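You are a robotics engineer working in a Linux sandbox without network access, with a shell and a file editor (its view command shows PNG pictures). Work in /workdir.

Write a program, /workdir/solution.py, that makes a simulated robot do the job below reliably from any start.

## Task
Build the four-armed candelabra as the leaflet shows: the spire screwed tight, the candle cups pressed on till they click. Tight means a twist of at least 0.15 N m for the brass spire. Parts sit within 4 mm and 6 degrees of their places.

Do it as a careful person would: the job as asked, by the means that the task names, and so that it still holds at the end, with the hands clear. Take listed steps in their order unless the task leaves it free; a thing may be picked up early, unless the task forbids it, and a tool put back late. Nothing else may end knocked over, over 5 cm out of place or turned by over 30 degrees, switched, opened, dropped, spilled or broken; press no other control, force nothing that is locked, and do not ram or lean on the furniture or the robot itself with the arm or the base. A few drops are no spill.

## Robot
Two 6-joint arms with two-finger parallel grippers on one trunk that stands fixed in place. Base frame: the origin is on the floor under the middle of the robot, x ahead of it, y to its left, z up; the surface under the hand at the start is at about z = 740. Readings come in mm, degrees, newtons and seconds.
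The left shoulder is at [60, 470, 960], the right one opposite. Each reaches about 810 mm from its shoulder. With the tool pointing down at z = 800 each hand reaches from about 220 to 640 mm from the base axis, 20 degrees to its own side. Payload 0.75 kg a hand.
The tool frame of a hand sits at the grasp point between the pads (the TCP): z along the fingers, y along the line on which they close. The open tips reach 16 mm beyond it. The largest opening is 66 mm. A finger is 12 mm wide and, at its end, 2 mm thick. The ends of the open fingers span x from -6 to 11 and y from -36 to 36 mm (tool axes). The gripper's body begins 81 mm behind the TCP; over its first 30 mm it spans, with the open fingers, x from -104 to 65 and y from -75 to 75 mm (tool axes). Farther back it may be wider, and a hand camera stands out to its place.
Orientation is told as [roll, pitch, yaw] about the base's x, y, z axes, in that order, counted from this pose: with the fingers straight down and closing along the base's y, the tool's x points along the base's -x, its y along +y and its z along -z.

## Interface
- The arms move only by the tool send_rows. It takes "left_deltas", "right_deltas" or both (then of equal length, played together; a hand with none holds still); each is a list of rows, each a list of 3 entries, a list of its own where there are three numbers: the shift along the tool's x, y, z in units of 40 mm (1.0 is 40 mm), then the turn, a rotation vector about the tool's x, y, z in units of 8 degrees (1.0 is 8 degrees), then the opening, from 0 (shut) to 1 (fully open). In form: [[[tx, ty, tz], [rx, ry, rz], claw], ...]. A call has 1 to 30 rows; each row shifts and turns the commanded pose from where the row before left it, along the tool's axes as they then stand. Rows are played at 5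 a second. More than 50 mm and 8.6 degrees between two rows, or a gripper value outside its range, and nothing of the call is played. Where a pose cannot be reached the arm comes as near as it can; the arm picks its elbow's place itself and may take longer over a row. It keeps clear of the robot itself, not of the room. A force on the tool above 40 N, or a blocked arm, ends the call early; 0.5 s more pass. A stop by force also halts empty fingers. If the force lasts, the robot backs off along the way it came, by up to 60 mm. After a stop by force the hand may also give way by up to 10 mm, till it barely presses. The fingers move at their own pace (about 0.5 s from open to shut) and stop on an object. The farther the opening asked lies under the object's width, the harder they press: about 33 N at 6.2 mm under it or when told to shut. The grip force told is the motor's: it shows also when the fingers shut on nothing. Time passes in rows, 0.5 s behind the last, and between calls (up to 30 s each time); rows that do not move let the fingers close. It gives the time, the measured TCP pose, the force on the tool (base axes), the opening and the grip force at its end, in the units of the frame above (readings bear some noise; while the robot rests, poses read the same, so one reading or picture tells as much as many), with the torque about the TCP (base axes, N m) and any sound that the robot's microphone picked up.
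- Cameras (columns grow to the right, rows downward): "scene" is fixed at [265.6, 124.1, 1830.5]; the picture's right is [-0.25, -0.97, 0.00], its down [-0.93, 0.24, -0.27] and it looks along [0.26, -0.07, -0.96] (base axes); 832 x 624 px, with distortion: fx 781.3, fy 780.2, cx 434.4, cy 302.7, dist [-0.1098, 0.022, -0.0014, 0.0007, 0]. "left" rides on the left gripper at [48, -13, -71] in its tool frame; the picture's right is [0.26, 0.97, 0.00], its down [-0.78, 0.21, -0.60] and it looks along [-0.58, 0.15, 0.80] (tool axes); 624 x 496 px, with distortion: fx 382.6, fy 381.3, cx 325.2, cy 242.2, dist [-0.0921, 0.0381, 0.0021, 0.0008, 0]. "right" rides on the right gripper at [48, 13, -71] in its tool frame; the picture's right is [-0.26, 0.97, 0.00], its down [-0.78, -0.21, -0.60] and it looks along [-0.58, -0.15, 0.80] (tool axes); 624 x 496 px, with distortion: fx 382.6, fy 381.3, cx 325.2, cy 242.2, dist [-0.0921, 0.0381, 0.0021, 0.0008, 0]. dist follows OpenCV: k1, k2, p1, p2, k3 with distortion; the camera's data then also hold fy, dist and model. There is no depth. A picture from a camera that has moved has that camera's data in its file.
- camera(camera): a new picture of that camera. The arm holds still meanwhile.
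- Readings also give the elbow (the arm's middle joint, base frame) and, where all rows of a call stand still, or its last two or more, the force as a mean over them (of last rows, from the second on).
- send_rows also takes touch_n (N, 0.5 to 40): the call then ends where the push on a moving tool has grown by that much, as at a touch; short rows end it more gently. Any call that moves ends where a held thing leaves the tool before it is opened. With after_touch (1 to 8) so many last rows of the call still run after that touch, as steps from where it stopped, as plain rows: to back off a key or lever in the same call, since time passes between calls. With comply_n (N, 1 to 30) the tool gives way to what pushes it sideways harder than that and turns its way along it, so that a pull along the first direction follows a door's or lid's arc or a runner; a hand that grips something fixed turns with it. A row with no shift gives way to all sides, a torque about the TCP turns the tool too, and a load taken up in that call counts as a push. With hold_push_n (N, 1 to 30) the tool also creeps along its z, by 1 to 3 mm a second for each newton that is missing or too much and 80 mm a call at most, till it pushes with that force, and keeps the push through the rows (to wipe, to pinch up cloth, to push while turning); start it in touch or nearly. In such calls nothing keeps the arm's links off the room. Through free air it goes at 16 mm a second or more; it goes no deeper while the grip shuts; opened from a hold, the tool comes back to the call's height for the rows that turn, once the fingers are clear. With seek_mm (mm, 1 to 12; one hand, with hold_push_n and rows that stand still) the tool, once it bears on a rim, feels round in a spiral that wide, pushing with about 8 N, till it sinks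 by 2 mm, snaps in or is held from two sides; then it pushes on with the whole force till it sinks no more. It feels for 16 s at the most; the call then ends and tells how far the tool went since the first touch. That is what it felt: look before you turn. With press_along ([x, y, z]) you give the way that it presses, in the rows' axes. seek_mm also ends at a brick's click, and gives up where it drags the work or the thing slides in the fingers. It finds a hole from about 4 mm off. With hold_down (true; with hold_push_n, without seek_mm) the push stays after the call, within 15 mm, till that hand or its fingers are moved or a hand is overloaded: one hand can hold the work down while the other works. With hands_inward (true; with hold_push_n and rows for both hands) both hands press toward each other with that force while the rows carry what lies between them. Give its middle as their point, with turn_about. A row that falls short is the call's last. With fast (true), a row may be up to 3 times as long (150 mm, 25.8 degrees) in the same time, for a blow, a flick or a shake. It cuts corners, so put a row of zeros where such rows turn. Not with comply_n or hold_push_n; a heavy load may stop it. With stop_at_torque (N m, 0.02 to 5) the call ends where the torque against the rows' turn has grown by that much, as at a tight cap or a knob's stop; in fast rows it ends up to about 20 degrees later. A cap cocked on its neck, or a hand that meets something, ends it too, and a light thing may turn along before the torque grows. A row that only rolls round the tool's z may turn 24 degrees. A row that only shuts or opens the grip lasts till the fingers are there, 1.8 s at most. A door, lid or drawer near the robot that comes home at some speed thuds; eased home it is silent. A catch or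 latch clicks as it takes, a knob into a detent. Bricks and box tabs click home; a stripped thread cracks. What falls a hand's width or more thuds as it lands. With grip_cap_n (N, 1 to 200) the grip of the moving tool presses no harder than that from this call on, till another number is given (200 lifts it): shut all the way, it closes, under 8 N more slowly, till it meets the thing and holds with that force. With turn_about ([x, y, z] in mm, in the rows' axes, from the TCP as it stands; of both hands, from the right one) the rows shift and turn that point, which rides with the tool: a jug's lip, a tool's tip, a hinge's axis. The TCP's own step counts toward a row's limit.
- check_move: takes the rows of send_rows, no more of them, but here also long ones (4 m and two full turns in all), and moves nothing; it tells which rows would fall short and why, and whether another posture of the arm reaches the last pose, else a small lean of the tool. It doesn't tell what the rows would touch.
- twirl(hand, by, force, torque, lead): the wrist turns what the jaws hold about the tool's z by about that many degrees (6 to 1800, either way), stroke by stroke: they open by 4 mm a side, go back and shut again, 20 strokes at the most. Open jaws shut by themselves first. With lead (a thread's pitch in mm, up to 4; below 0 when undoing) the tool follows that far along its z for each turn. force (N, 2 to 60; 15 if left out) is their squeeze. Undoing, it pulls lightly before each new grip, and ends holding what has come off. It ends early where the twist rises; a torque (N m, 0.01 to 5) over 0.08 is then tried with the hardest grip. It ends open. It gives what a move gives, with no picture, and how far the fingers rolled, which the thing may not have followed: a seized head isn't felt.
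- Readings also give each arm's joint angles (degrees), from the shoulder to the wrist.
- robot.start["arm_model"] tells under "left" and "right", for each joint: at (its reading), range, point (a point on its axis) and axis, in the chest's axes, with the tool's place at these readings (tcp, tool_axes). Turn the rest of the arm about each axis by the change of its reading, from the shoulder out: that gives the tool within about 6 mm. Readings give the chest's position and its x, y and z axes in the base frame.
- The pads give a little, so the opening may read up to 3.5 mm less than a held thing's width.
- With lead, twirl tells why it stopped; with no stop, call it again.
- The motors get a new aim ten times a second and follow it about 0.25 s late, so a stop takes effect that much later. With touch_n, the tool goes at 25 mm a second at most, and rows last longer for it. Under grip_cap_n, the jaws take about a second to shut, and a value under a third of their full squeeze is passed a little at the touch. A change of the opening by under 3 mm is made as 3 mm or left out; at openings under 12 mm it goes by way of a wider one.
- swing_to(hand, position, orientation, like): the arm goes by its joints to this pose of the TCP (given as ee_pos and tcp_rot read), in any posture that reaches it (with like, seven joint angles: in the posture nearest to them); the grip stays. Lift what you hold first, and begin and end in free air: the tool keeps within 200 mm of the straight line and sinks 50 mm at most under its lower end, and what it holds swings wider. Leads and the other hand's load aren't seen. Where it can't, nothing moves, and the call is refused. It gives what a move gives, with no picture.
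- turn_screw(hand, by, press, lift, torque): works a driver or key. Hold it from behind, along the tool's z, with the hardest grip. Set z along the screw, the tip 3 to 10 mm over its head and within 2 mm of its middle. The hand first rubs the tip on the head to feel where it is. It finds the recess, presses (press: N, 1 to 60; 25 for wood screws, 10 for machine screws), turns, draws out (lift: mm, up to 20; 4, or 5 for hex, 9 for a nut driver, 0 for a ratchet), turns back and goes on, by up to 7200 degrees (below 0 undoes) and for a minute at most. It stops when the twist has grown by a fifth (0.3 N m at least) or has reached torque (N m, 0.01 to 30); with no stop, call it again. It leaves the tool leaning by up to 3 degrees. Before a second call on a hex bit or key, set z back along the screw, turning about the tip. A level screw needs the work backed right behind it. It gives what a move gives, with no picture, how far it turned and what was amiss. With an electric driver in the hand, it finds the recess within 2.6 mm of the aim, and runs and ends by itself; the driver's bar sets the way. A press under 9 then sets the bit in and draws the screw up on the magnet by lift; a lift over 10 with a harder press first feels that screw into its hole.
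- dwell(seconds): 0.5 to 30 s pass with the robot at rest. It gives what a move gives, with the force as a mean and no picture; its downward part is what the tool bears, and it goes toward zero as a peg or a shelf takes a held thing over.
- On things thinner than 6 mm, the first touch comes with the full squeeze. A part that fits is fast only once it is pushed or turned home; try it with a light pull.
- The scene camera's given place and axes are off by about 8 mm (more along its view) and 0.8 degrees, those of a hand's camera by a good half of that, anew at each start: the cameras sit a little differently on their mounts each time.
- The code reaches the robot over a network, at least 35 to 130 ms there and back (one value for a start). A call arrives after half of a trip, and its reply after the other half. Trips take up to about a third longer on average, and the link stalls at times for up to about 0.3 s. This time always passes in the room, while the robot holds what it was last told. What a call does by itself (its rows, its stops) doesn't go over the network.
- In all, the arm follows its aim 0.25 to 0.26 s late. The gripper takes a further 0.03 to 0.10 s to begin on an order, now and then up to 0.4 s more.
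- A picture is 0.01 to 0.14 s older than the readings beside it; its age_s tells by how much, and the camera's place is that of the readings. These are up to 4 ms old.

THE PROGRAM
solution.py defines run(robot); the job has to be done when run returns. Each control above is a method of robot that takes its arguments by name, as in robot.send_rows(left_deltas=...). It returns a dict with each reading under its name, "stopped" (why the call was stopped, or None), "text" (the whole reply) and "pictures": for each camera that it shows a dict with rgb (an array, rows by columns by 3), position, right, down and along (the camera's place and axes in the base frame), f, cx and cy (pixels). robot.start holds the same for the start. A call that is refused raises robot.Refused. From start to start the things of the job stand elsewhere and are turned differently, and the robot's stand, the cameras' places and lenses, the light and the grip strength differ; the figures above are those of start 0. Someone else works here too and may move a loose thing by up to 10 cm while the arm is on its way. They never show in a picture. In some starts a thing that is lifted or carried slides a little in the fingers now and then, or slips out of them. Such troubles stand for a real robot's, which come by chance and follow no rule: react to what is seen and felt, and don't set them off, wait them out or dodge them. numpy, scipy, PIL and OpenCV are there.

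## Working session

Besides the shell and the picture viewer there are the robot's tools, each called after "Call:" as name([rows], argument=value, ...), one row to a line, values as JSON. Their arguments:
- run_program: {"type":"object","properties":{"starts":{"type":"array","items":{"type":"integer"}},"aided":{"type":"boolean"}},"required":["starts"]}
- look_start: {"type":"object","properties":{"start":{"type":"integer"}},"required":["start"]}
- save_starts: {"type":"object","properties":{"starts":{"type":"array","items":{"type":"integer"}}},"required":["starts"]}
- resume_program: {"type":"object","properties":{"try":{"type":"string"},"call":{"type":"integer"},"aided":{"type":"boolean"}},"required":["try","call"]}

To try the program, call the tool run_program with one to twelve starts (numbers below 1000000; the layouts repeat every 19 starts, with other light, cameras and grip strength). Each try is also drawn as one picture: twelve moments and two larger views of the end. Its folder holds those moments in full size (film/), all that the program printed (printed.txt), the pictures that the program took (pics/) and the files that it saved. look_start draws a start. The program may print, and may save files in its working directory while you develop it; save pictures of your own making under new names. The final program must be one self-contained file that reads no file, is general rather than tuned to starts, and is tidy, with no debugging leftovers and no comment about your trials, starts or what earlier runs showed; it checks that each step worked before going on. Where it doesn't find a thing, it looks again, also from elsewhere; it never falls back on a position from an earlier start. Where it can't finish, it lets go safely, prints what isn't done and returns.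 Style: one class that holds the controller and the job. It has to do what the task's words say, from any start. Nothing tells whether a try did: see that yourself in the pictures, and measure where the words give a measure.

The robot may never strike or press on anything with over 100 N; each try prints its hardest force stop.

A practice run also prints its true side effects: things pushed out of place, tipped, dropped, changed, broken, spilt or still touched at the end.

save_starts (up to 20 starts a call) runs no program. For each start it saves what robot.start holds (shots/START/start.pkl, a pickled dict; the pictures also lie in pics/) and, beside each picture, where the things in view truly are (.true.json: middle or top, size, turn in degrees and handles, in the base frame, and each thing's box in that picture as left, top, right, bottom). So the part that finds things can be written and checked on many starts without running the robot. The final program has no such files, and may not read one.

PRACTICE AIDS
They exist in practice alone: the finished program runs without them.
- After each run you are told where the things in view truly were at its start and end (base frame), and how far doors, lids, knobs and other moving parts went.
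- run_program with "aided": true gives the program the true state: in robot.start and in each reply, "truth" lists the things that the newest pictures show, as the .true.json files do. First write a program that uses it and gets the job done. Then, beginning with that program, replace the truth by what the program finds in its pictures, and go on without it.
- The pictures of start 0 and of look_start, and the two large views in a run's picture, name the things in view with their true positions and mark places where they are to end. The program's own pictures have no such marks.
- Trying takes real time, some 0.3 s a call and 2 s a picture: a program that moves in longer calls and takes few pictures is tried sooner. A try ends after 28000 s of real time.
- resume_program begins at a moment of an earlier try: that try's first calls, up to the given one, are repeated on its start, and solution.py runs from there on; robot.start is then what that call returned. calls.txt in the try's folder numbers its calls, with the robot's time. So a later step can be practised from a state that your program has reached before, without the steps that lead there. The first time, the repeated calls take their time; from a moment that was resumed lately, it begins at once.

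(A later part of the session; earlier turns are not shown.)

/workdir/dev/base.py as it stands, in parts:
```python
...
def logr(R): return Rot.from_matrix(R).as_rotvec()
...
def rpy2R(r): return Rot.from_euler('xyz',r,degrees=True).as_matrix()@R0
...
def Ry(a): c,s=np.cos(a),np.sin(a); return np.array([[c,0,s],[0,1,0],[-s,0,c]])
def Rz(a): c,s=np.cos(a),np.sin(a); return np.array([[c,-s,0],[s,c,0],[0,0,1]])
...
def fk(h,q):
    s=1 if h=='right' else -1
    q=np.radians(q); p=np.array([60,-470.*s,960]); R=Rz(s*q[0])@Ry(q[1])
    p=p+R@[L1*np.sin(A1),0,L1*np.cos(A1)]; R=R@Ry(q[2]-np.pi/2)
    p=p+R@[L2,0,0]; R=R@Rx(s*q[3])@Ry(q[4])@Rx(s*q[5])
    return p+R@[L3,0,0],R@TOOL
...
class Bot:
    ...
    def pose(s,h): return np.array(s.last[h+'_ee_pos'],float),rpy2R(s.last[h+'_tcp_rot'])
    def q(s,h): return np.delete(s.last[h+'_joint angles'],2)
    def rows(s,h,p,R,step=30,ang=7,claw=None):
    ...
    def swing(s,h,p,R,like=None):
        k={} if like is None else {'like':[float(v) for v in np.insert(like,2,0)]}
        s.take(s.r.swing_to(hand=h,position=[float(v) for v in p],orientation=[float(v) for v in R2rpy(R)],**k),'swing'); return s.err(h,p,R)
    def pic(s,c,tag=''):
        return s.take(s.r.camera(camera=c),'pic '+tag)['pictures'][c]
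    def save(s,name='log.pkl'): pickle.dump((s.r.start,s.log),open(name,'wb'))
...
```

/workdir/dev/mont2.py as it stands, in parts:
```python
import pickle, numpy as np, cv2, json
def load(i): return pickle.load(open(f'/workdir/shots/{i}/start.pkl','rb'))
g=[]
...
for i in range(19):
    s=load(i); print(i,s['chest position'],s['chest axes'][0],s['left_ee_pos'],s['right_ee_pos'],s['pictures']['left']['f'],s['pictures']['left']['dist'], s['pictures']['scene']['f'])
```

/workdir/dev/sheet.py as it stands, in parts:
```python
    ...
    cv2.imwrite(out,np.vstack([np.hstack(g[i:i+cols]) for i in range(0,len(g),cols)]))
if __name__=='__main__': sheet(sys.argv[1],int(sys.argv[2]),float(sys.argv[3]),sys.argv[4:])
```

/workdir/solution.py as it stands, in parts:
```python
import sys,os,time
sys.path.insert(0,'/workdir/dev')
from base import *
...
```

```bash
cd /workdir; cat > dev/sfm.py <<'E'
import sys,pickle,cv2,numpy as np,time
sys.path.insert(0,'/workdir/dev')
from base import *
import scipy.sparse as sp, scipy.sparse.linalg as spl
np.set_printoptions(precision=2,suppress=True,linewidth=200)
def orth(M): U,_,V=np.linalg.svd(M); return U@V
def views(path):
    start,log=pickle.load(open(path,'rb')); V=[]; last=start; prev=start
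    for tag,x in log:
        if 'time_s' in x: prev,last=last,x
        for c,p in x.get('pictures',{}).items():
            v=dict(cam=c,tag=tag,rgb=p['rgb'],c=np.array(p['position']),R=orth(np.column_stack([p['right'],p['down'],p['along']])),K=np.array([[p['f'],0,p['cx']],[0,p['fy'],p['cy']],[0,0,1]]),dist=np.array(p['dist']),read=last,truth=x.get('truth'))
            if c!='scene': v['q']=np.delete(last[c+'_joint angles'],2)
            V.append(v)
    return V
def feats(v):
    g=cv2.cvtColor(v['rgb'],cv2.COLOR_RGB2GRAY)
    k,d=cv2.SIFT_create(1500,contrastThreshold=0.015).detectAndCompute(g,None)
    d=np.sqrt(d/d.sum(1,keepdims=True))
    uv=np.array([a.pt for a in k])-0.25
    v['uv']=uv; v['d']=d; v['n']=cv2.undistortPointsIter(uv[:,None],v['K'],v['dist'],None,None,(3,30,1e-9))[:,0]
def tracks(V):
    bf=cv2.BFMatcher(); par={}
    def find(a):
        while par.setdefault(a,a)!=a: par[a]=par[par[a]]; a=par[a]
        return a
    for i in range(len(V)):
        for j in range(i):
            a,b=V[i],V[j]
            if a['R'][:,2]@b['R'][:,2]<0.7: continue
            S=a['d']@b['d'].T; m=S.argmax(1); s1=S[np.arange(len(m)),m]; back=S.argmax(0); S[np.arange(len(m)),m]=0; s2=S.max(1)
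            ok=((1-s1)<0.55*(1-s2))&(back[m]==np.arange(len(m)))
            ia=np.nonzero(ok)[0]; ib=m[ok]
            keep=np.linalg.norm(a['uv'][ia]-b['uv'][ib],axis=1)>3; ia,ib=ia[keep],ib[keep]
            if len(ia)<25: continue
            E,inl=cv2.findEssentialMat(a['n'][ia],b['n'][ib],np.eye(3),cv2.RANSAC,.999,0.7/380)
            if inl is None or inl.sum()<20: continue
            for x,y in zip(ia[inl[:,0]>0],ib[inl[:,0]>0]): par[find((i,x))]=find((j,y))
    T={}
    for a in par: T.setdefault(find(a),[]).append(a)
    return [t for t in T.values() if len(t)>=3 and len({a[0] for a in t})==len(t)]
def ba(V,T):
    ci=np.array([a[0] for t in T for a in t]); pi=np.array([k for k,t in enumerate(T) for a in t]); n=np.array([V[a[0]]['n'][a[1]] for t in T for a in t])
    C0=np.array([v['c'] for v in V]); R0_=np.array([v['R'] for v in V]); C=C0.copy(); R=R0_.copy()
    d=np.einsum('nij,nj->ni',R[ci],np.c_[n,np.ones(len(n))]); d/=np.linalg.norm(d,axis=1,keepdims=True)
    P=np.eye(3)-d[:,:,None]*d[:,None]; A=np.zeros((len(T),3,3)); B=np.zeros((len(T),3)); np.add.at(A,pi,P); np.add.at(B,pi,np.einsum('nij,nj->ni',P,C[ci]))
    X0=np.array([650,0,780.]); X=np.linalg.solve(A+1e-3*np.eye(3),(B+1e-3*X0)[...,None])[...,0]
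    for it in range(45):
        Y=np.einsum('nji,nj->ni',R[ci],X[pi]-C[ci]); z=np.maximum(Y[:,2],30); r=(Y[:,:2]/z[:,None]-n)*382
        e=np.linalg.norm(r,axis=1); sc=max(.5,30*.8**it); w=1/(1+(e/sc)**2)
        Jy=np.zeros((len(n),2,3)); Jy[:,0,0]=Jy[:,1,1]=382/z; Jy[:,:,2]=-382*Y[:,:2]/z[:,None]**2
        Jx=Jy@R[ci].transpose(0,2,1); D=X[pi]-C[ci]; Jr=np.cross(Jx,D[:,None,:])
        J=np.concatenate([-Jx,Jr,Jx],2)*np.sqrt(w)[:,None,None]/.4
        cols=np.concatenate([ci[:,None]*6+np.arange(6),len(V)*6+pi[:,None]*3+np.arange(3)],1)
        Jm=sp.csr_matrix((J.ravel(),(np.repeat(np.arange(2*len(n)),9),np.repeat(cols[:,None],2,1).ravel())),shape=(2*len(n),len(V)*6+3*len(T)))
        pw=np.r_[np.tile([1/100]*3+[1/.06**2]*3,len(V)),np.full(3*len(T),1e-4)]
        pr=np.r_[np.c_[C-C0,Rot.from_matrix(R@R0_.transpose(0,2,1)).as_rotvec()].ravel(),np.zeros(3*len(T))]
        H=(Jm.T@Jm+sp.diags(pw)).tocsr(); g=Jm.T@(r*np.sqrt(w)[:,None]/.4).ravel()+pw*pr
        m=6*len(V); Hpp=np.zeros((len(T),3,3)); np.add.at(Hpp,pi,J[:,:,6:].transpose(0,2,1)@J[:,:,6:]); Hi=sp.bsr_matrix((np.linalg.inv(Hpp+1e-4*np.eye(3)),np.arange(len(T)),np.arange(len(T)+1)))
        W=H[:m,m:]; S=(H[:m,:m]-W@Hi@W.T).toarray(); dc=-np.linalg.solve(S,g[:m]-W@(Hi@g[m:])); dx=-Hi@(g[m:]+W.T@dc)
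        dc=dc.reshape(-1,6); C+=dc[:,:3]; R=Rot.from_rotvec(dc[:,3:]).as_matrix()@R; X+=dx.reshape(-1,3)
    print('obs',len(n),'median',np.median(e),'inl',(e<1).mean())
    cov=np.linalg.inv(S)
    for i,v in enumerate(V): v['ct'],v['Rt'],v['nobs'],v['info']=C[i],R[i],((ci==i)&(e<1)).sum(),S[6*i:6*i+6,6*i:6*i+6]
    return X
if __name__=='__main__':
    V=views(sys.argv[1]+'/log.pkl')
    for v in V: feats(v)
    T=tracks(V); print(len(T)); X=ba(V,T)
    for v in V:
        if v['cam']!='scene':
            p,R=fk(v['cam'],v['q']); t=R.T@(v['c']-p); Rtrue=v['Rt']@v['R'].T@R; pt=v['ct']-Rtrue@t
            print(v['cam'][0],v['tag'][4:],v['nobs'],v['q'].round(0),'tcp',(pt-p).round(1),'rot(tool)',np.degrees(logr(R.T@Rtrue)).round(1))
        else: print(v['nobs'],v['ct']-v['c'],np.degrees(logr(v['Rt']@v['R'].T)))
        del v['d']
    pickle.dump((V,X),open(sys.argv[1]+'/sfm.pkl','wb'))
E
time python3 dev/sfm.py runs/006_start6
```

```text
2761
obs 24808 median 0.25519734173169206 inl 0.8662125120928733
l cal 175 [  50.   47.   36.  -33.   62. -145.] tcp [ 4.6 -2.8 10.9] rot(tool) [1.4 2.5 1.6]
l cal 372 [ 37.  -9. 135.   4. -28. 150.] tcp [ -8.5 -16.7   7.2] rot(tool) [-2.8  2.2  2.6]
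l cal 280 [ 37.  14.  89. -41.  40. -89.] tcp [4.9 1.1 5.9] rot(tool) [-1.2  2.   2.9]
l cal 308 [ 69.  32.  78. -70.  75. -58.] tcp [-1.6 -5.4 17.2] rot(tool) [-3.2  2.7  0.3]
l cal 236 [ 58.  17.  82. -36.  82. -25.] tcp [0.8 5.7 5. ] rot(tool) [-3.6  0.7  0.8]
l cal 148 [  6.  42.  82.  72.  77. -20.] tcp [-21.5  -8.7 -11.9] rot(tool) [-3.7  2.9  0.8]
l cal 279 [25. 32. 72. 48. 38. 51.] tcp [-10.1 -13.3  -5.5] rot(tool) [-1.8 -0.2  3.2]
l cal 275 [ 18.  17.  85.  28.  79. -36.] tcp [-10.4   6.8 -12.7] rot(tool) [-2.5  2.9  1.5]
l back 265 [ 18.  17.  85.  28.  79. -36.] tcp [-10.4   6.8 -12.8] rot(tool) [-2.5  2.9  1.5]
l back 281 [ 18.  16.  86.  28.  79. -37.] tcp [-10.1   7.  -13. ] rot(tool) [-2.5  2.9  1.5]
l cal 101 [  9.  41.  60.  23.  77. -69.] tcp [ -9.2   7.5 -15. ] rot(tool) [-0.8  3.8  1.6]
l cal 180 [12. 28. 68. 52. 92. 19.] tcp [-11.6  -3.7 -10.1] rot(tool) [-4.   0.2  0.1]
l cal 303 [ 66.  17. 101. -63.  76. -32.] tcp [ 1.4 -3.  12. ] rot(tool) [-4.2  1.   0.5]
l cal 174 [ 25.  18.  82.  -8.  59. -77.] tcp [ 0.6  8.7 -3.9] rot(tool) [-0.8  2.8  2.6]
l cal 250 [ 45.  10. 114. -84.  27. -24.] tcp [ 1.1 -5.1  4. ] rot(tool) [-2.6 -0.1  3.1]
l cal 103 [  16.   11.  120.   45.   23. -110.] tcp [ -6.8   0.4 -14.3] rot(tool) [0.9 0.8 4.1]
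l cal 273 [ 12.  11. 110.  55.  48. -40.] tcp [-16.7  -4.9 -14. ] rot(tool) [-1.5  2.9  3. ]
l cal 247 [ 31.  -3. 115. -79.  26. -43.] tcp [ 2.5 -2.   4.7] rot(tool) [-2.2  0.5  3.1]
l back 284 [ 32.  -3. 115. -79.  26. -42.] tcp [ 2.  -2.1  4.6] rot(tool) [-2.3  0.6  3.1]
l back 248 [ 31.  -4. 116. -78.  26. -44.] tcp [ 2.5 -2.3  5.3] rot(tool) [-2.2  0.5  3.2]
l cal 200 [ 26.   9. 105.  -5.  36. -81.] tcp [ 0.8  5.5 -6.4] rot(tool) [-0.6  1.5  3.6]
l cal 203 [ 42.  36.  38. -21.  99. -69.] tcp [ 0.5 10.6  2.2] rot(tool) [-1.7  3.1 -0.1]
l cal 242 [23. 26. 67. 43. 87. 11.] tcp [-11.8   0.  -10.7] rot(tool) [-3.6  0.5  0.7]
l cal 205 [  4.   8. 127.  73.  45. -83.] tcp [-17.8  -5.9 -16.6] rot(tool) [0.7 3.6 3.2]
l cal 96 [ 24.  44.  44.   1.  82. -75.] tcp [-2.  10.1 -7.1] rot(tool) [-1.   3.4  1.2]
l cal 224 [ 32.  22.  85. -15.  36. -99.] tcp [ 3.7  2.6 -1. ] rot(tool) [-0.5  1.6  3.4]
l cal 250 [ 12.  26.  63.  23.  93. -37.] tcp [-10.    6.9 -12.8] rot(tool) [-2.7  2.9  0.5]
l cal 410 [ 62.  18.  93.  98. -40.  65.] tcp [ -4.3 -14.5  15. ] rot(tool) [-0.2  3.6  2.2]
l back 423 [ 62.  18.  93.  98. -40.  66.] tcp [ -4.  -14.   15.8] rot(tool) [-0.3  3.6  2.2]
l back 408 [ 62.  16.  94.  97. -41.  65.] tcp [ -4.2 -14.2  15.8] rot(tool) [-0.2  3.7  2.2]
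l cal 249 [44. 23. 66. 25. 63. 56.] tcp [-8.5 -4.7 -5.4] rot(tool) [-1.5 -1.5  2.2]
l cal 195 [ 58.   2. 116. -58.  62. -23.] tcp [ 2.8 -0.6  7.2] rot(tool) [-3.7  0.3  1.7]
l cal 321 [33. 33. 42. 17. 98. 20.] tcp [-7.8  1.3 -7.6] rot(tool) [-3.1 -0.7  0.1]
l cal 300 [ 37.  28.  81. -77.  26. -64.] tcp [ 0.2 -6.4  7.7] rot(tool) [-2.   1.1  3. ]
l cal 228 [18. 46. 44. 67. 80. 40.] tcp [-11.9  -9.2 -10.3] rot(tool) [-3.4 -0.9  0.6]
l cal 224 [33. 22. 88. 34. 22. 88.] tcp [ -6.6 -14.7  -0.5] rot(tool) [-0.6  0.2  3.7]
l cal 327 [ 37.  15.  94. -21.  32. -82.] tcp [ 2.9  2.  -0.7] rot(tool) [-1.   1.3  3.4]
l cal 275 [ 37.  -8. 141. -82.  25.   8.] tcp [ 0.9 -2.8 -2.1] rot(tool) [-1.9 -1.3  3.5]
l back 304 [ 38.  -8. 141. -82.  25.   8.] tcp [ 1.  -2.5 -1.9] rot(tool) [-1.9 -1.4  3.5]
l back 305 [ 37.  -9. 142. -83.  25.   9.] tcp [ 1.4 -2.4 -1.9] rot(tool) [-1.9 -1.3  3.5]
l cal 103 [  14.   22.  102.   49.   26. -142.] tcp [ -3.7  -0.1 -13. ] rot(tool) [1.4 0.3 3.9]
l cal 341 [ 42.  22.  78. -40.  47. -52.] tcp [1.3 3.3 2.9] rot(tool) [-2.2  1.3  2.6]
r cal 172 [ 13.   5. 106.  50.  64.  11.] tcp [3.  3.3 2.6] rot(tool) [-0.2 -0.   1.4]
r cal 112 [ 33.  43.  61.  -2.  62. -38.] tcp [ 2.1  0.6 -0.6] rot(tool) [-1.1  0.   0.8]
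r cal 253 [ 15.   7. 122.  57.  32. -74.] tcp [3.4 1.6 2.6] rot(tool) [-0.2  0.1  1.5]
r cal 289 [ 45.  19. 108.  -4. -14. 118.] tcp [ 4.7  0.1 -1.1] rot(tool) [ 0.7 -1.1  1.4]
r cal 134 [ 17.  28.  70.   4.  66. -73.] tcp [3.2 3.4 0.8] rot(tool) [-1.  -0.5  0.9]
r cal 240 [15. 18. 94. 77. 36. 80.] tcp [3.9 3.2 2. ] rot(tool) [-0.  -0.8  1.5]
r cal 185 [39. 37. 53.  9. 74. 52.] tcp [ 1.8  2.3 -0.6] rot(tool) [0.3 0.7 1. ]
r cal 221 [38. 40. 46. 12. 62. 99.] tcp [ 2.2  2.8 -1.5] rot(tool) [0.9 0.  1. ]
r back 200 [ 38.  41.  46.  12.  61. 100.] tcp [ 2.1  2.3 -1.2] rot(tool) [0.9 0.1 1.1]
r back 201 [38. 39. 46. 12. 61. 99.] tcp [ 2.   2.7 -1.3] rot(tool) [ 0.8 -0.   1.1]
r cal 261 [ 54.  33.  57. -11.  84.  29.] tcp [ 2.1  2.4 -0.3] rot(tool) [-0.3  1.1  0.6]
r cal 176 [ 19.   7. 121.  40.  39. -64.] tcp [3.  1.5 3. ] rot(tool) [-0.5  0.1  1.5]
r cal 240 [ 50.  15. 109. -92.  62. -31.] tcp [ 3.5 -0.8 -0.7] rot(tool) [-1.2 -0.8  0.1]
r cal 353 [  56.   17.  118. -118.   54.   -5.] tcp [ 4.7 -1.8 -0.2] rot(tool) [-1.3 -0.8  0.4]
r cal 212 [28. 21. 94. 16. 50.  2.] tcp [1.7 1.7 1.6] rot(tool) [-0.2  0.6  1.4]
r cal 243 [  17.   30.  103.  -38.  -44. -142.] tcp [5.  0.3 1.6] rot(tool) [-0.9 -0.9  1.2]
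r cal 172 [14. 28. 84. 74. 43. 90.] tcp [3.9 3.  2.1] rot(tool) [-0.1 -0.7  1.5]
r cal 299 [ 73.  15. 107. -75.  85. -39.] tcp [ 4.1 -1.2 -0.8] rot(tool) [-1.1 -0.8 -0.2]
r back 332 [ 74.  16. 107. -75.  85. -40.] tcp [ 4.1 -1.6 -0.1] rot(tool) [-1.1 -1.  -0.2]
r back 319 [ 73.  15. 108. -76.  85. -40.] tcp [ 3.9 -1.5 -0.7] rot(tool) [-1.1 -0.9 -0.2]
r cal 184 [ 28.  12. 107.  25.  46. -16.] tcp [2.9 1.7 1.6] rot(tool) [-0.4  0.4  1.4]
r cal 224 [14. 40. 43. 30. 96. 12.] tcp [3.1 3.9 2. ] rot(tool) [-0.4  0.5  0.9]
r cal 186 [51. 38. 43.  3. 80. 83.] tcp [ 2.   2.8 -1.3] rot(tool) [0.9 0.5 0.9]
r cal 248 [31. 22. 67.  3. 89. -1.] tcp [1.8 3.7 0.5] rot(tool) [-0.6  0.6  0.8]
r cal 285 [ 29.  14.  92. -15.  31. -98.] tcp [ 3.5  2.3 -0. ] rot(tool) [-1.  -0.9  1. ]
r cal 200 [ 18.  15. 107.  41.  52. -64.] tcp [3.2 2.1 3.5] rot(tool) [-0.6 -0.   1.5]
r cal 393 [45. 28. 71. 17. 47. 43.] tcp [ 2.8  2.1 -1.2] rot(tool) [0.3 0.6 1.4]
r cal 392 [ 51.  33.  61. -19.  73.  38.] tcp [ 2.3  1.7 -0.8] rot(tool) [-0.2  1.1  0.6]
r back 417 [ 51.  34.  60. -18.  73.  38.] tcp [ 2.4  1.5 -0.9] rot(tool) [-0.2  1.1  0.6]
r back 382 [ 51.  33.  61. -19.  73.  37.] tcp [ 2.5  1.8 -0.9] rot(tool) [-0.1  1.1  0.6]
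r cal 227 [ 34.   6. 120. -48.  17. -34.] tcp [ 3.  -0.1  1.5] rot(tool) [-1.3 -0.1  1.1]
r cal 339 [ 53.   2. 119. -94.  53. -57.] tcp [ 3.8  0.  -1.4] rot(tool) [-0.9 -1.4  0.4]
r cal 71 [31. 42. 65. 32. 48. 58.] tcp [2.3 1.2 0.8] rot(tool) [0.7 0.3 1.5]
r cal 297 [ 54.  31.  48. -11.  85.  65.] tcp [ 2.2  3.1 -1.7] rot(tool) [0.5 0.8 0.6]
r cal 276 [ 71.  30.  86.  89. -52.  78.] tcp [ 5.  -0.  -3.8] rot(tool) [ 0.3 -1.7  0.5]
r cal 254 [ 56.   5. 119.  65. -26.  78.] tcp [ 4.8  0.1 -1.3] rot(tool) [ 0.5 -1.5  1. ]
r cal 176 [23. 13. 92. 51. 42. 63.] tcp [3.7 3.2 1.6] rot(tool) [ 0.4 -0.4  1.5]
r cal 281 [ 75.  32.  71. -76.  76. -80.] tcp [ 4.4  1.3 -4.3] rot(tool) [-0.7 -1.4 -0. ]
r back 246 [ 76.  33.  70. -76.  76. -80.] tcp [ 4.9  0.6 -3.4] rot(tool) [-0.7 -1.6 -0. ]
r back 257 [ 75.  31.  71. -76.  76. -80.] tcp [ 4.5  1.1 -4.5] rot(tool) [-0.7 -1.4 -0.1]
r cal 294 [ 32.  -3. 104.  18.  53.  28.] tcp [2.6 3.5 1.3] rot(tool) [0.1 0.5 1.3]
r cal 310 [  69.   28.  108. -101.   78.    3.] tcp [ 4.8 -2.2 -0.3] rot(tool) [-1.3 -0.5 -0.1]
321 [ 4.66 14.61 10.24] [-1.56 -0.17  0.46]
real	0m49.962s
user	1m24.352s
sys	0m2.228s
```

```bash
cd /workdir; cat > dev/fitkin.py <<'E'
import sys; sys.path.insert(0,'/workdir/dev')
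from sfm import *
from scipy.optimize import least_squares
V,X=pickle.load(open(sys.argv[1]+'/sfm.pkl','rb'))
V=[v for v in V if v['cam']!='scene']
def chain(h,q,geo=None):
    s=1 if h=='right' else -1
    q=np.radians(q); P=[];A=[]
    p=np.array([60,-470.*s,960]); R=Rz(s*q[0]); P+=[p,p]; A+=[np.array([0,0,s*1.]),R[:,1]]; R=R@Ry(q[1])
    e=p+R@[L1*np.sin(A1),0,L1*np.cos(A1)]; P+=[e];A+=[R[:,1]]; R=R@Ry(q[2]-np.pi/2)
    w=e+R@[L2,0,0]; P+=[w];A+=[s*R[:,0]]; R=R@Rx(s*q[3]); P+=[w];A+=[R[:,1]]; R=R@Ry(q[4]); P+=[w];A+=[s*R[:,0]]; R=R@Rx(s*q[5])
    t=w+R@[L3,0,0]
    return np.array(P),np.array(A),t,R@TOOL
def torque(h,q):
    P,A,t,R=chain(h,q)
    ms=[(0.8,P[1]*.3+P[2]*.7,2),(0.35,P[2]*.6+P[3]*.4,3),(0.4,P[2]*.15+P[3]*.85,4),(0.1,t-R[:,2]*150,5),(0.6,t-R[:,2]*100-R[:,0]*10,6)]
    return np.array([sum(np.cross(c-P[j],[0,0,-9.81*m])@A[j] for m,c,k in ms if k>j) for j in range(6)])/1000
for v in V:
    h=v['cam']; t,M=CAM[h]; r=v['read']; p=np.array(r[h+'_ee_pos']); 
    v['M']=orth(M); v['t']=t
for h in('left','right'):
    W=[v for v in V if v['cam']==h]
    Rs=[rpy2R(v['read'][h+'_tcp_rot']) for v in W]
    t=np.mean([R.T@(v['c']-v['read'][h+'_ee_pos']) for R,v in zip(Rs,W)],0); M=orth(np.mean([R.T@v['R'] for R,v in zip(Rs,W)],0)); print(h,t,np.array2string(M.T,precision=4))
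    for v in W:
        def f(q):
            p,R=fk(h,q); return np.r_[(q-v['q'])/.03,(p+R@t-v['c'])/.1,(p-v['read'][h+'_ee_pos'])/.1,np.degrees(logr((R@M).T@v['R']))/.02]
        o=least_squares(f,v['q']); v['qq']=o.x; v['t'],v['M']=t,M; v['tau']=torque(h,o.x)
def res(x,mode,show=False):
    G=rv(x[:3]); g=x[3:6]; sc=1+x[6]; out=[]
    for v in V:
        k=7+(v['cam']=='right')*30; a=x[k:k+30]
        dq=a[:6]+(a[12:18]*v['tau'] if 'c' in mode else 0)+(a[24:30]*np.tanh(v['tau']/.05) if 'b' in mode else 0)
        p,R=fk(v['cam'],v['qq']+dq)
        c=p+R@(v['t']+a[6:9]); Rc=R@rv(np.radians(a[9:12]))@v['M']
        if 'B' in mode:
            s=np.array([60,470 if v['cam']=='left' else -470,960]); B=rv(np.radians(a[21:24])); c=B@(c-s)+s+a[18:21]; Rc=B@Rc
        o=np.array([600,0,800]); c=G@(c-o)*sc+o+g; Rc=G@Rc
        d=np.r_[c-v['ct'],logr(Rc@v['Rt'].T)]
        out.append(np.r_[d[:3]/.5,np.degrees(d[3:])/.1])
    out=np.array(out)
    if show: return out
    return np.r_[out.ravel(),x[7:]*.02]
for mode in('','c','b','cb','B','cB','cbB'):
    o=least_squares(res,np.zeros(67),args=(mode,),loss='soft_l1'); r=res(o.x,mode,True)
    print('mode',mode,'rms mm',(r[:,:3]*.5).std(0),'deg',(r[:,3:]*.1).std(0),'gauge',np.degrees(o.x[:3]),o.x[3:6],o.x[6]*100)
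    for k in(7,37):
        a=o.x[k:k+30]; print('   off',a[:6],'mount',a[6:12],'comp',a[12:18],'base',a[18:24],'back',a[24:])
E
python3 dev/fitkin.py runs/006_start6
```

```text
left [ 48.   -12.76 -71.01] [[ 0.2554  0.9668 -0.0004]
 [-0.7761  0.2048 -0.5965]
 [-0.5766  0.1527  0.8026]]
right [ 47.82  12.64 -70.33] [[-0.2561  0.9666 -0.0002]
 [-0.7756 -0.2057 -0.5967]
 [-0.5769 -0.1527  0.8024]]
mode  rms mm [0.4  0.38 0.5 ] deg [0.08 0.09 0.06] gauge [-0.65  0.38  0.45] [-0.4   2.72 -1.02] -0.1920611407574977
   off [ 1.66  0.29 -0.43 -4.17  0.    0.64] mount [ 7.97 -3.21  2.3  -0.09  0.35  0.18] comp [-0. -0. -0.  0.  0. -0.] base [-0. -0.  0.  0. -0. -0.] back [-0. -0. -0. -0.  0. -0.]
   off [-0.44 -0.04  0.25  0.92  0.07  0.33] mount [ 0.67 -0.14  0.31 -0.14 -0.36  0.32] comp [0. 0. 0. 0. 0. 0.] base [0. 0. 0. 0. 0. 0.] back [0. 0. 0. 0. 0. 0.]
mode c rms mm [0.4  0.39 0.5 ] deg [0.05 0.07 0.05] gauge [-0.68  0.36  0.44] [-0.32  2.3  -0.88] -0.19359065364730266
   off [ 1.64  0.24 -0.37 -4.14 -0.03  0.62] mount [ 8.1  -3.23  2.28 -0.07  0.4   0.2 ] comp [-0.    0.   -0.01  0.39  0.28  1.01] base [-0.  0.  0.  0.  0.  0.] back [-0. -0. -0. -0. -0. -0.]
   off [-0.42 -0.04  0.37  0.94  0.09  0.25] mount [ 0.56 -0.11  0.47 -0.14 -0.37  0.41] comp [-0.    0.   -0.04 -0.09 -0.05  0.57] base [0. 0. 0. 0. 0. 0.] back [0. 0. 0. 0. 0. 0.]
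mode b rms mm [0.41 0.38 0.49] deg [0.06 0.07 0.06] gauge [-0.67  0.36  0.45] [-0.31  2.48 -0.84] -0.18675640032048835
   off [ 1.65  0.13 -0.2  -4.13 -0.03  0.62] mount [ 8.04 -3.18  2.35 -0.09  0.39  0.21] comp [-0.  0. -0.  0.  0. -0.] base [-0.  0.  0.  0. -0.  0.] back [ 0.    0.13 -0.2   0.11  0.07  0.08]
   off [-0.43 -0.01  0.12  0.94  0.08  0.18] mount [ 0.58 -0.03  0.41 -0.14 -0.37  0.47] comp [ 0. -0. -0.  0.  0. -0.] base [ 0. -0.  0.  0.  0.  0.] back [-0.   -0.01  0.12 -0.02 -0.01  0.04]
mode cb rms mm [0.41 0.39 0.49] deg [0.05 0.07 0.05] gauge [-0.67  0.36  0.44] [-0.29  2.32 -0.8 ] -0.19199496344144482
   off [ 1.64  0.13 -0.18 -4.13 -0.04  0.65] mount [ 8.09 -3.18  2.31 -0.08  0.4   0.24] comp [ 0.    0.   -0.01  0.42  0.13  6.71] base [-0. -0.  0. -0. -0.  0.] back [-0.    0.13 -0.18 -0.01  0.05 -0.33]
   off [-0.42 -0.02  0.18  0.95  0.09  0.25] mount [ 0.55 -0.11  0.48 -0.14 -0.38  0.42] comp [-0.    0.   -0.04 -0.1  -0.06 -0.31] base [-0.  0.  0.  0.  0.  0.] back [ 0.   -0.02  0.18  0.01  0.01  0.06]
mode B rms mm [0.35 0.36 0.47] deg [0.04 0.07 0.05] gauge [-0.74  0.57  0.41] [-0.64  1.68 -3.66] -0.04014611908714933
   off [ 0.91 -0.24 -0.34 -4.18  0.04  0.61] mount [ 8.15 -3.15  1.6  -0.08  0.35  0.21] comp [-0.  0.  0. -0.  0.  0.] base [ 0.04 -0.86  0.14  0.3   0.17 -0.67] back [ 0.  0.  0. -0.  0.  0.]
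   off [-0.17 -0.02  0.34  0.94  0.06  0.33] mount [ 0.4  -0.28  0.7  -0.12 -0.36  0.3 ] comp [-0. -0.  0.  0. -0.  0.] base [ 0.16  1.04 -0.07  0.15 -0.28 -0.26] back [0. 0. 0. 0. 0. 0.]
mode cB rms mm [0.35 0.35 0.46] deg [0.04 0.07 0.05] gauge [-0.72  0.34  0.41] [ 0.17  1.8  -1.57] -0.06445124424761338
   off [ 0.78 -0.27 -0.37 -4.17  0.02  0.6 ] mount [ 8.24 -3.18  1.52 -0.08  0.36  0.21] comp [-0.    0.01  0.02  0.06  0.07  0.45] base [ 0.   -1.01 -0.04  0.24  0.36 -0.8 ] back [0. 0. 0. 0. 0. 0.]
   off [-0.28 -0.    0.43  0.92  0.05  0.16] mount [ 0.42 -0.15  0.72 -0.12 -0.35  0.47] comp [-0.    0.01 -0.01  0.21  0.11  1.11] base [ 0.14  1.14  0.01  0.24 -0.17 -0.15] back [0. 0. 0. 0. 0. 0.]
mode cbB rms mm [0.35 0.35 0.46] deg [0.04 0.06 0.05] gauge [-0.72  0.56  0.41] [-0.34  1.85 -3.61] -0.06408977492309198
   off [ 0.78 -0.13 -0.19 -4.16  0.02  0.66] mount [ 8.26 -3.11  1.54 -0.08  0.36  0.27] comp [0.   0.01 0.02 0.1  0.   7.98] base [-0.1  -1.11 -0.04  0.24  0.12 -0.79] back [-0.   -0.13 -0.19 -0.    0.02 -0.44]
   off [-0.22 -0.    0.21  0.92  0.05  0.2 ] mount [ 0.43 -0.18  0.72 -0.12 -0.35  0.43] comp [-0.    0.01 -0.01  0.19  0.11 -1.37] base [ 0.02  1.07 -0.03  0.24 -0.39 -0.21] back [-0.   -0.    0.21  0.01 -0.    0.15]
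```

```bash
cd /workdir; cat > dev/k2.py <<'E'
import sys; sys.path.insert(0,'/workdir/dev')
import base
from sfm import *
from scipy.optimize import least_squares
start,log=pickle.load(open('runs/006_start6/log.pkl','rb'))
Rd=[x for t,x in log if 'time_s' in x]
D=[(h,np.delete(x[h+'_joint angles'],2),np.array(x[h+'_ee_pos']),rpy2R(x[h+'_tcp_rot']),np.array(x[h+'_elbow']),np.array(x['chest position'])) for x in Rd for h in('left','right')]
D=list({tuple(d[1]):d for d in D}.values())
def res(x):
    base.L1,base.A1,base.L2,base.L3=x[:4]; o=[]
    for h,q,p,R,e,c in D:
        p1,R1=fk(h,q); s=1 if h=='right' else -1
        e1=np.array([60,-470.*s,960])+Rz(s*np.radians(q[0]))@Ry(np.radians(q[1]))@[x[0]*np.sin(x[1]),0,x[0]*np.cos(x[1])]
        o.append(np.r_[p1+x[4:7]+R1@[x[7],x[8],0]-p,e1+x[4:7]-e,np.degrees(logr(R1@R.T))])
    return np.array(o)
o=least_squares(lambda x:res(x).ravel(),[305.8,np.radians(11.23),300,199.7,0,0,0,0,0]); print(np.array2string(o.x,precision=4),np.degrees(o.x[1]),res(o.x).std(0))
# noise: repeated readings of the idle arm
A=np.array([np.r_[x['right_ee_pos'],x['right_tcp_rot'],x['right_elbow'],x['chest position'],x['right_joint angles'],x['right_wrist_force']] for x in Rd[20:100]]); print(A.std(0)); print(A[:6])
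for i in range(3):
    m=pickle.load(open(f'shots/{i}/start.pkl','rb'))['arm_model']['left']; P=np.array(m['point']); print(np.linalg.norm(P[3]-P[1]),np.linalg.norm(P[5]-P[3]),np.linalg.norm(m['tcp']-P[5]))
D=pickle.load(open('runs/006_start6/servo.pkl','rb'))
for seg in (D[:57],D[57:]):
  seg=[d for d in seg if d[1]=='step']; C=np.array([d[2] for d in seg]); M=np.array([d[3] for d in seg]); E=M-C; dM=np.diff(M,axis=0)
  for j in range(6):
    up=E[1:,j][dM[:,j]>.15]; dn=E[1:,j][dM[:,j]<-.15]; print(j,'up %.2f±%.2f dn %.2f±%.2f'%(up.mean(),up.std(),dn.mean(),dn.std()),len(up),len(dn),'range',E[:,j].min().round(2),E[:,j].max().round(2))
V,X=pickle.load(open('runs/006_start6/sfm.pkl','rb'))
L=X[(X[:,0]>660)&(X[:,0]<900)&(X[:,2]>760)&(X[:,2]<1100)]; print(len(L),np.percentile(L,[1,50,99],axis=0)); print(np.polyfit(L[:,2],L[:,0],1))
v=V[-1]
def hit(u,w,z):
    n=cv2.undistortPoints(np.array([[[u,w]]],float),v['K'],v['dist'])[0,0]; d=v['R']@[*n,1]; return v['c']+d*(z-v['c'][2])/d[2]
im=np.ascontiguousarray((255*(v['rgb']/255.)**.7).astype(np.uint8))
for x in range(100,1001,100):
  for y in range(-700,701,100):
    u=cv2.projectPoints((np.array([[x,y,740.]])-v['c'])@v['R'],np.zeros(3),np.zeros(3),v['K'],v['dist'])[0][0,0]
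    cv2.circle(im,tuple(int(a) for a in u),1,(255,0,0),-1)
    if x%200==0 and y%200==0: cv2.putText(im,f'{x},{y}',tuple(int(a) for a in u),0,.35,(255,255,0))
cv2.imwrite('view/a.png',im[:,:,::-1])
E
python3 dev/k2.py
```

```text
[305.9402   0.1959 299.9913 199.7475  -0.0006  -0.0104  -0.0673  -0.0589   0.0192] 11.225620641309192 [0.23 0.27 0.33 0.34 0.33 0.31 0.06 0.06 0.06]
[0.1  0.22 0.2  0.03 0.05 0.   0.54 0.05 0.1  0.   0.   0.   0.07 0.07 0.   0.04 0.05 0.   0.07 0.79 0.73 0.5 ]
[[ 249.3 -399.5 1045.9   -0.5    0.9    0.   -28.2 -503.  1251.     0.     0.1  959.9   20.5  -29.2    0.   120.2   -0.1   90.1   20.4    3.     1.7    0.6]
 [ 249.2 -399.5 1045.9   -0.5    0.9    0.   -28.2 -503.  1251.     0.     0.1  959.9   20.5  -29.2    0.   120.2   -0.1   90.1   20.4    1.9    1.8    1.2]
 [ 249.2 -399.6 1045.9   -0.5    0.9    0.   -28.2 -503.  1251.     0.     0.1  959.9   20.5  -29.2    0.   120.2   -0.1   90.1   20.4    1.9    1.6    0.4]
 [ 249.2 -399.6 1045.9   -0.5    0.9    0.   -28.2 -503.  1251.     0.     0.1  959.9   20.5  -29.2    0.   120.2   -0.1   90.1   20.4    2.6    1.     0.5]
 [ 249.2 -399.6 1045.9   -0.5    0.9    0.   -29.  -502.9 1251.1    0.     0.1  959.9   20.5  -29.2    0.   120.2   -0.1   90.1   20.4    1.8    1.8   -0.4]
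 [ 249.2 -399.6 1045.9   -0.5    0.9    0.   -29.  -502.9 1251.1    0.     0.1  959.9   20.5  -29.2    0.   120.2   -0.1   90.1   20.4    2.1    1.6    1.2]]
305.83129336286044 299.9216397661229 199.75349809202342
305.81532008714015 300.0365644384031 199.75650177153182
305.81559803253987 300.024232354655 199.7549749067592
0 up -0.25±0.11 dn 0.27±0.10 8 9 range -0.45 0.46
1 up 0.55±0.10 dn 2.30±0.00 3 1 range 0.38 2.3
2 up 0.06±0.26 dn 1.01±0.23 6 9 range -0.34 1.36
3 up -0.05±0.16 dn 0.10±0.08 12 10 range -0.27 0.4
4 up 0.02±0.20 dn 0.05±0.18 14 14 range -0.32 0.48
5 up -0.41±0.13 dn 0.17±0.18 5 13 range -0.58 0.51
0 up -0.28±0.06 dn 0.25±0.14 10 8 range -0.46 0.49
1 up 0.31±0.08 dn 1.45±0.12 7 6 range 0.19 1.63
2 up 0.07±0.10 dn 1.04±0.09 4 10 range -0.02 1.19
3 up 0.23±0.30 dn 0.06±0.32 15 15 range -0.44 0.78
4 up 0.29±0.24 dn 0.35±0.18 11 18 range 0.01 0.7
5 up 0.04±0.27 dn 0.03±0.31 14 14 range -0.37 0.58
1392 [[ 704.19 -285.2   764.41]
 [ 799.92    3.84  884.34]
 [ 865.32  187.93 1000.12]]
[  0.58 286.12]
```

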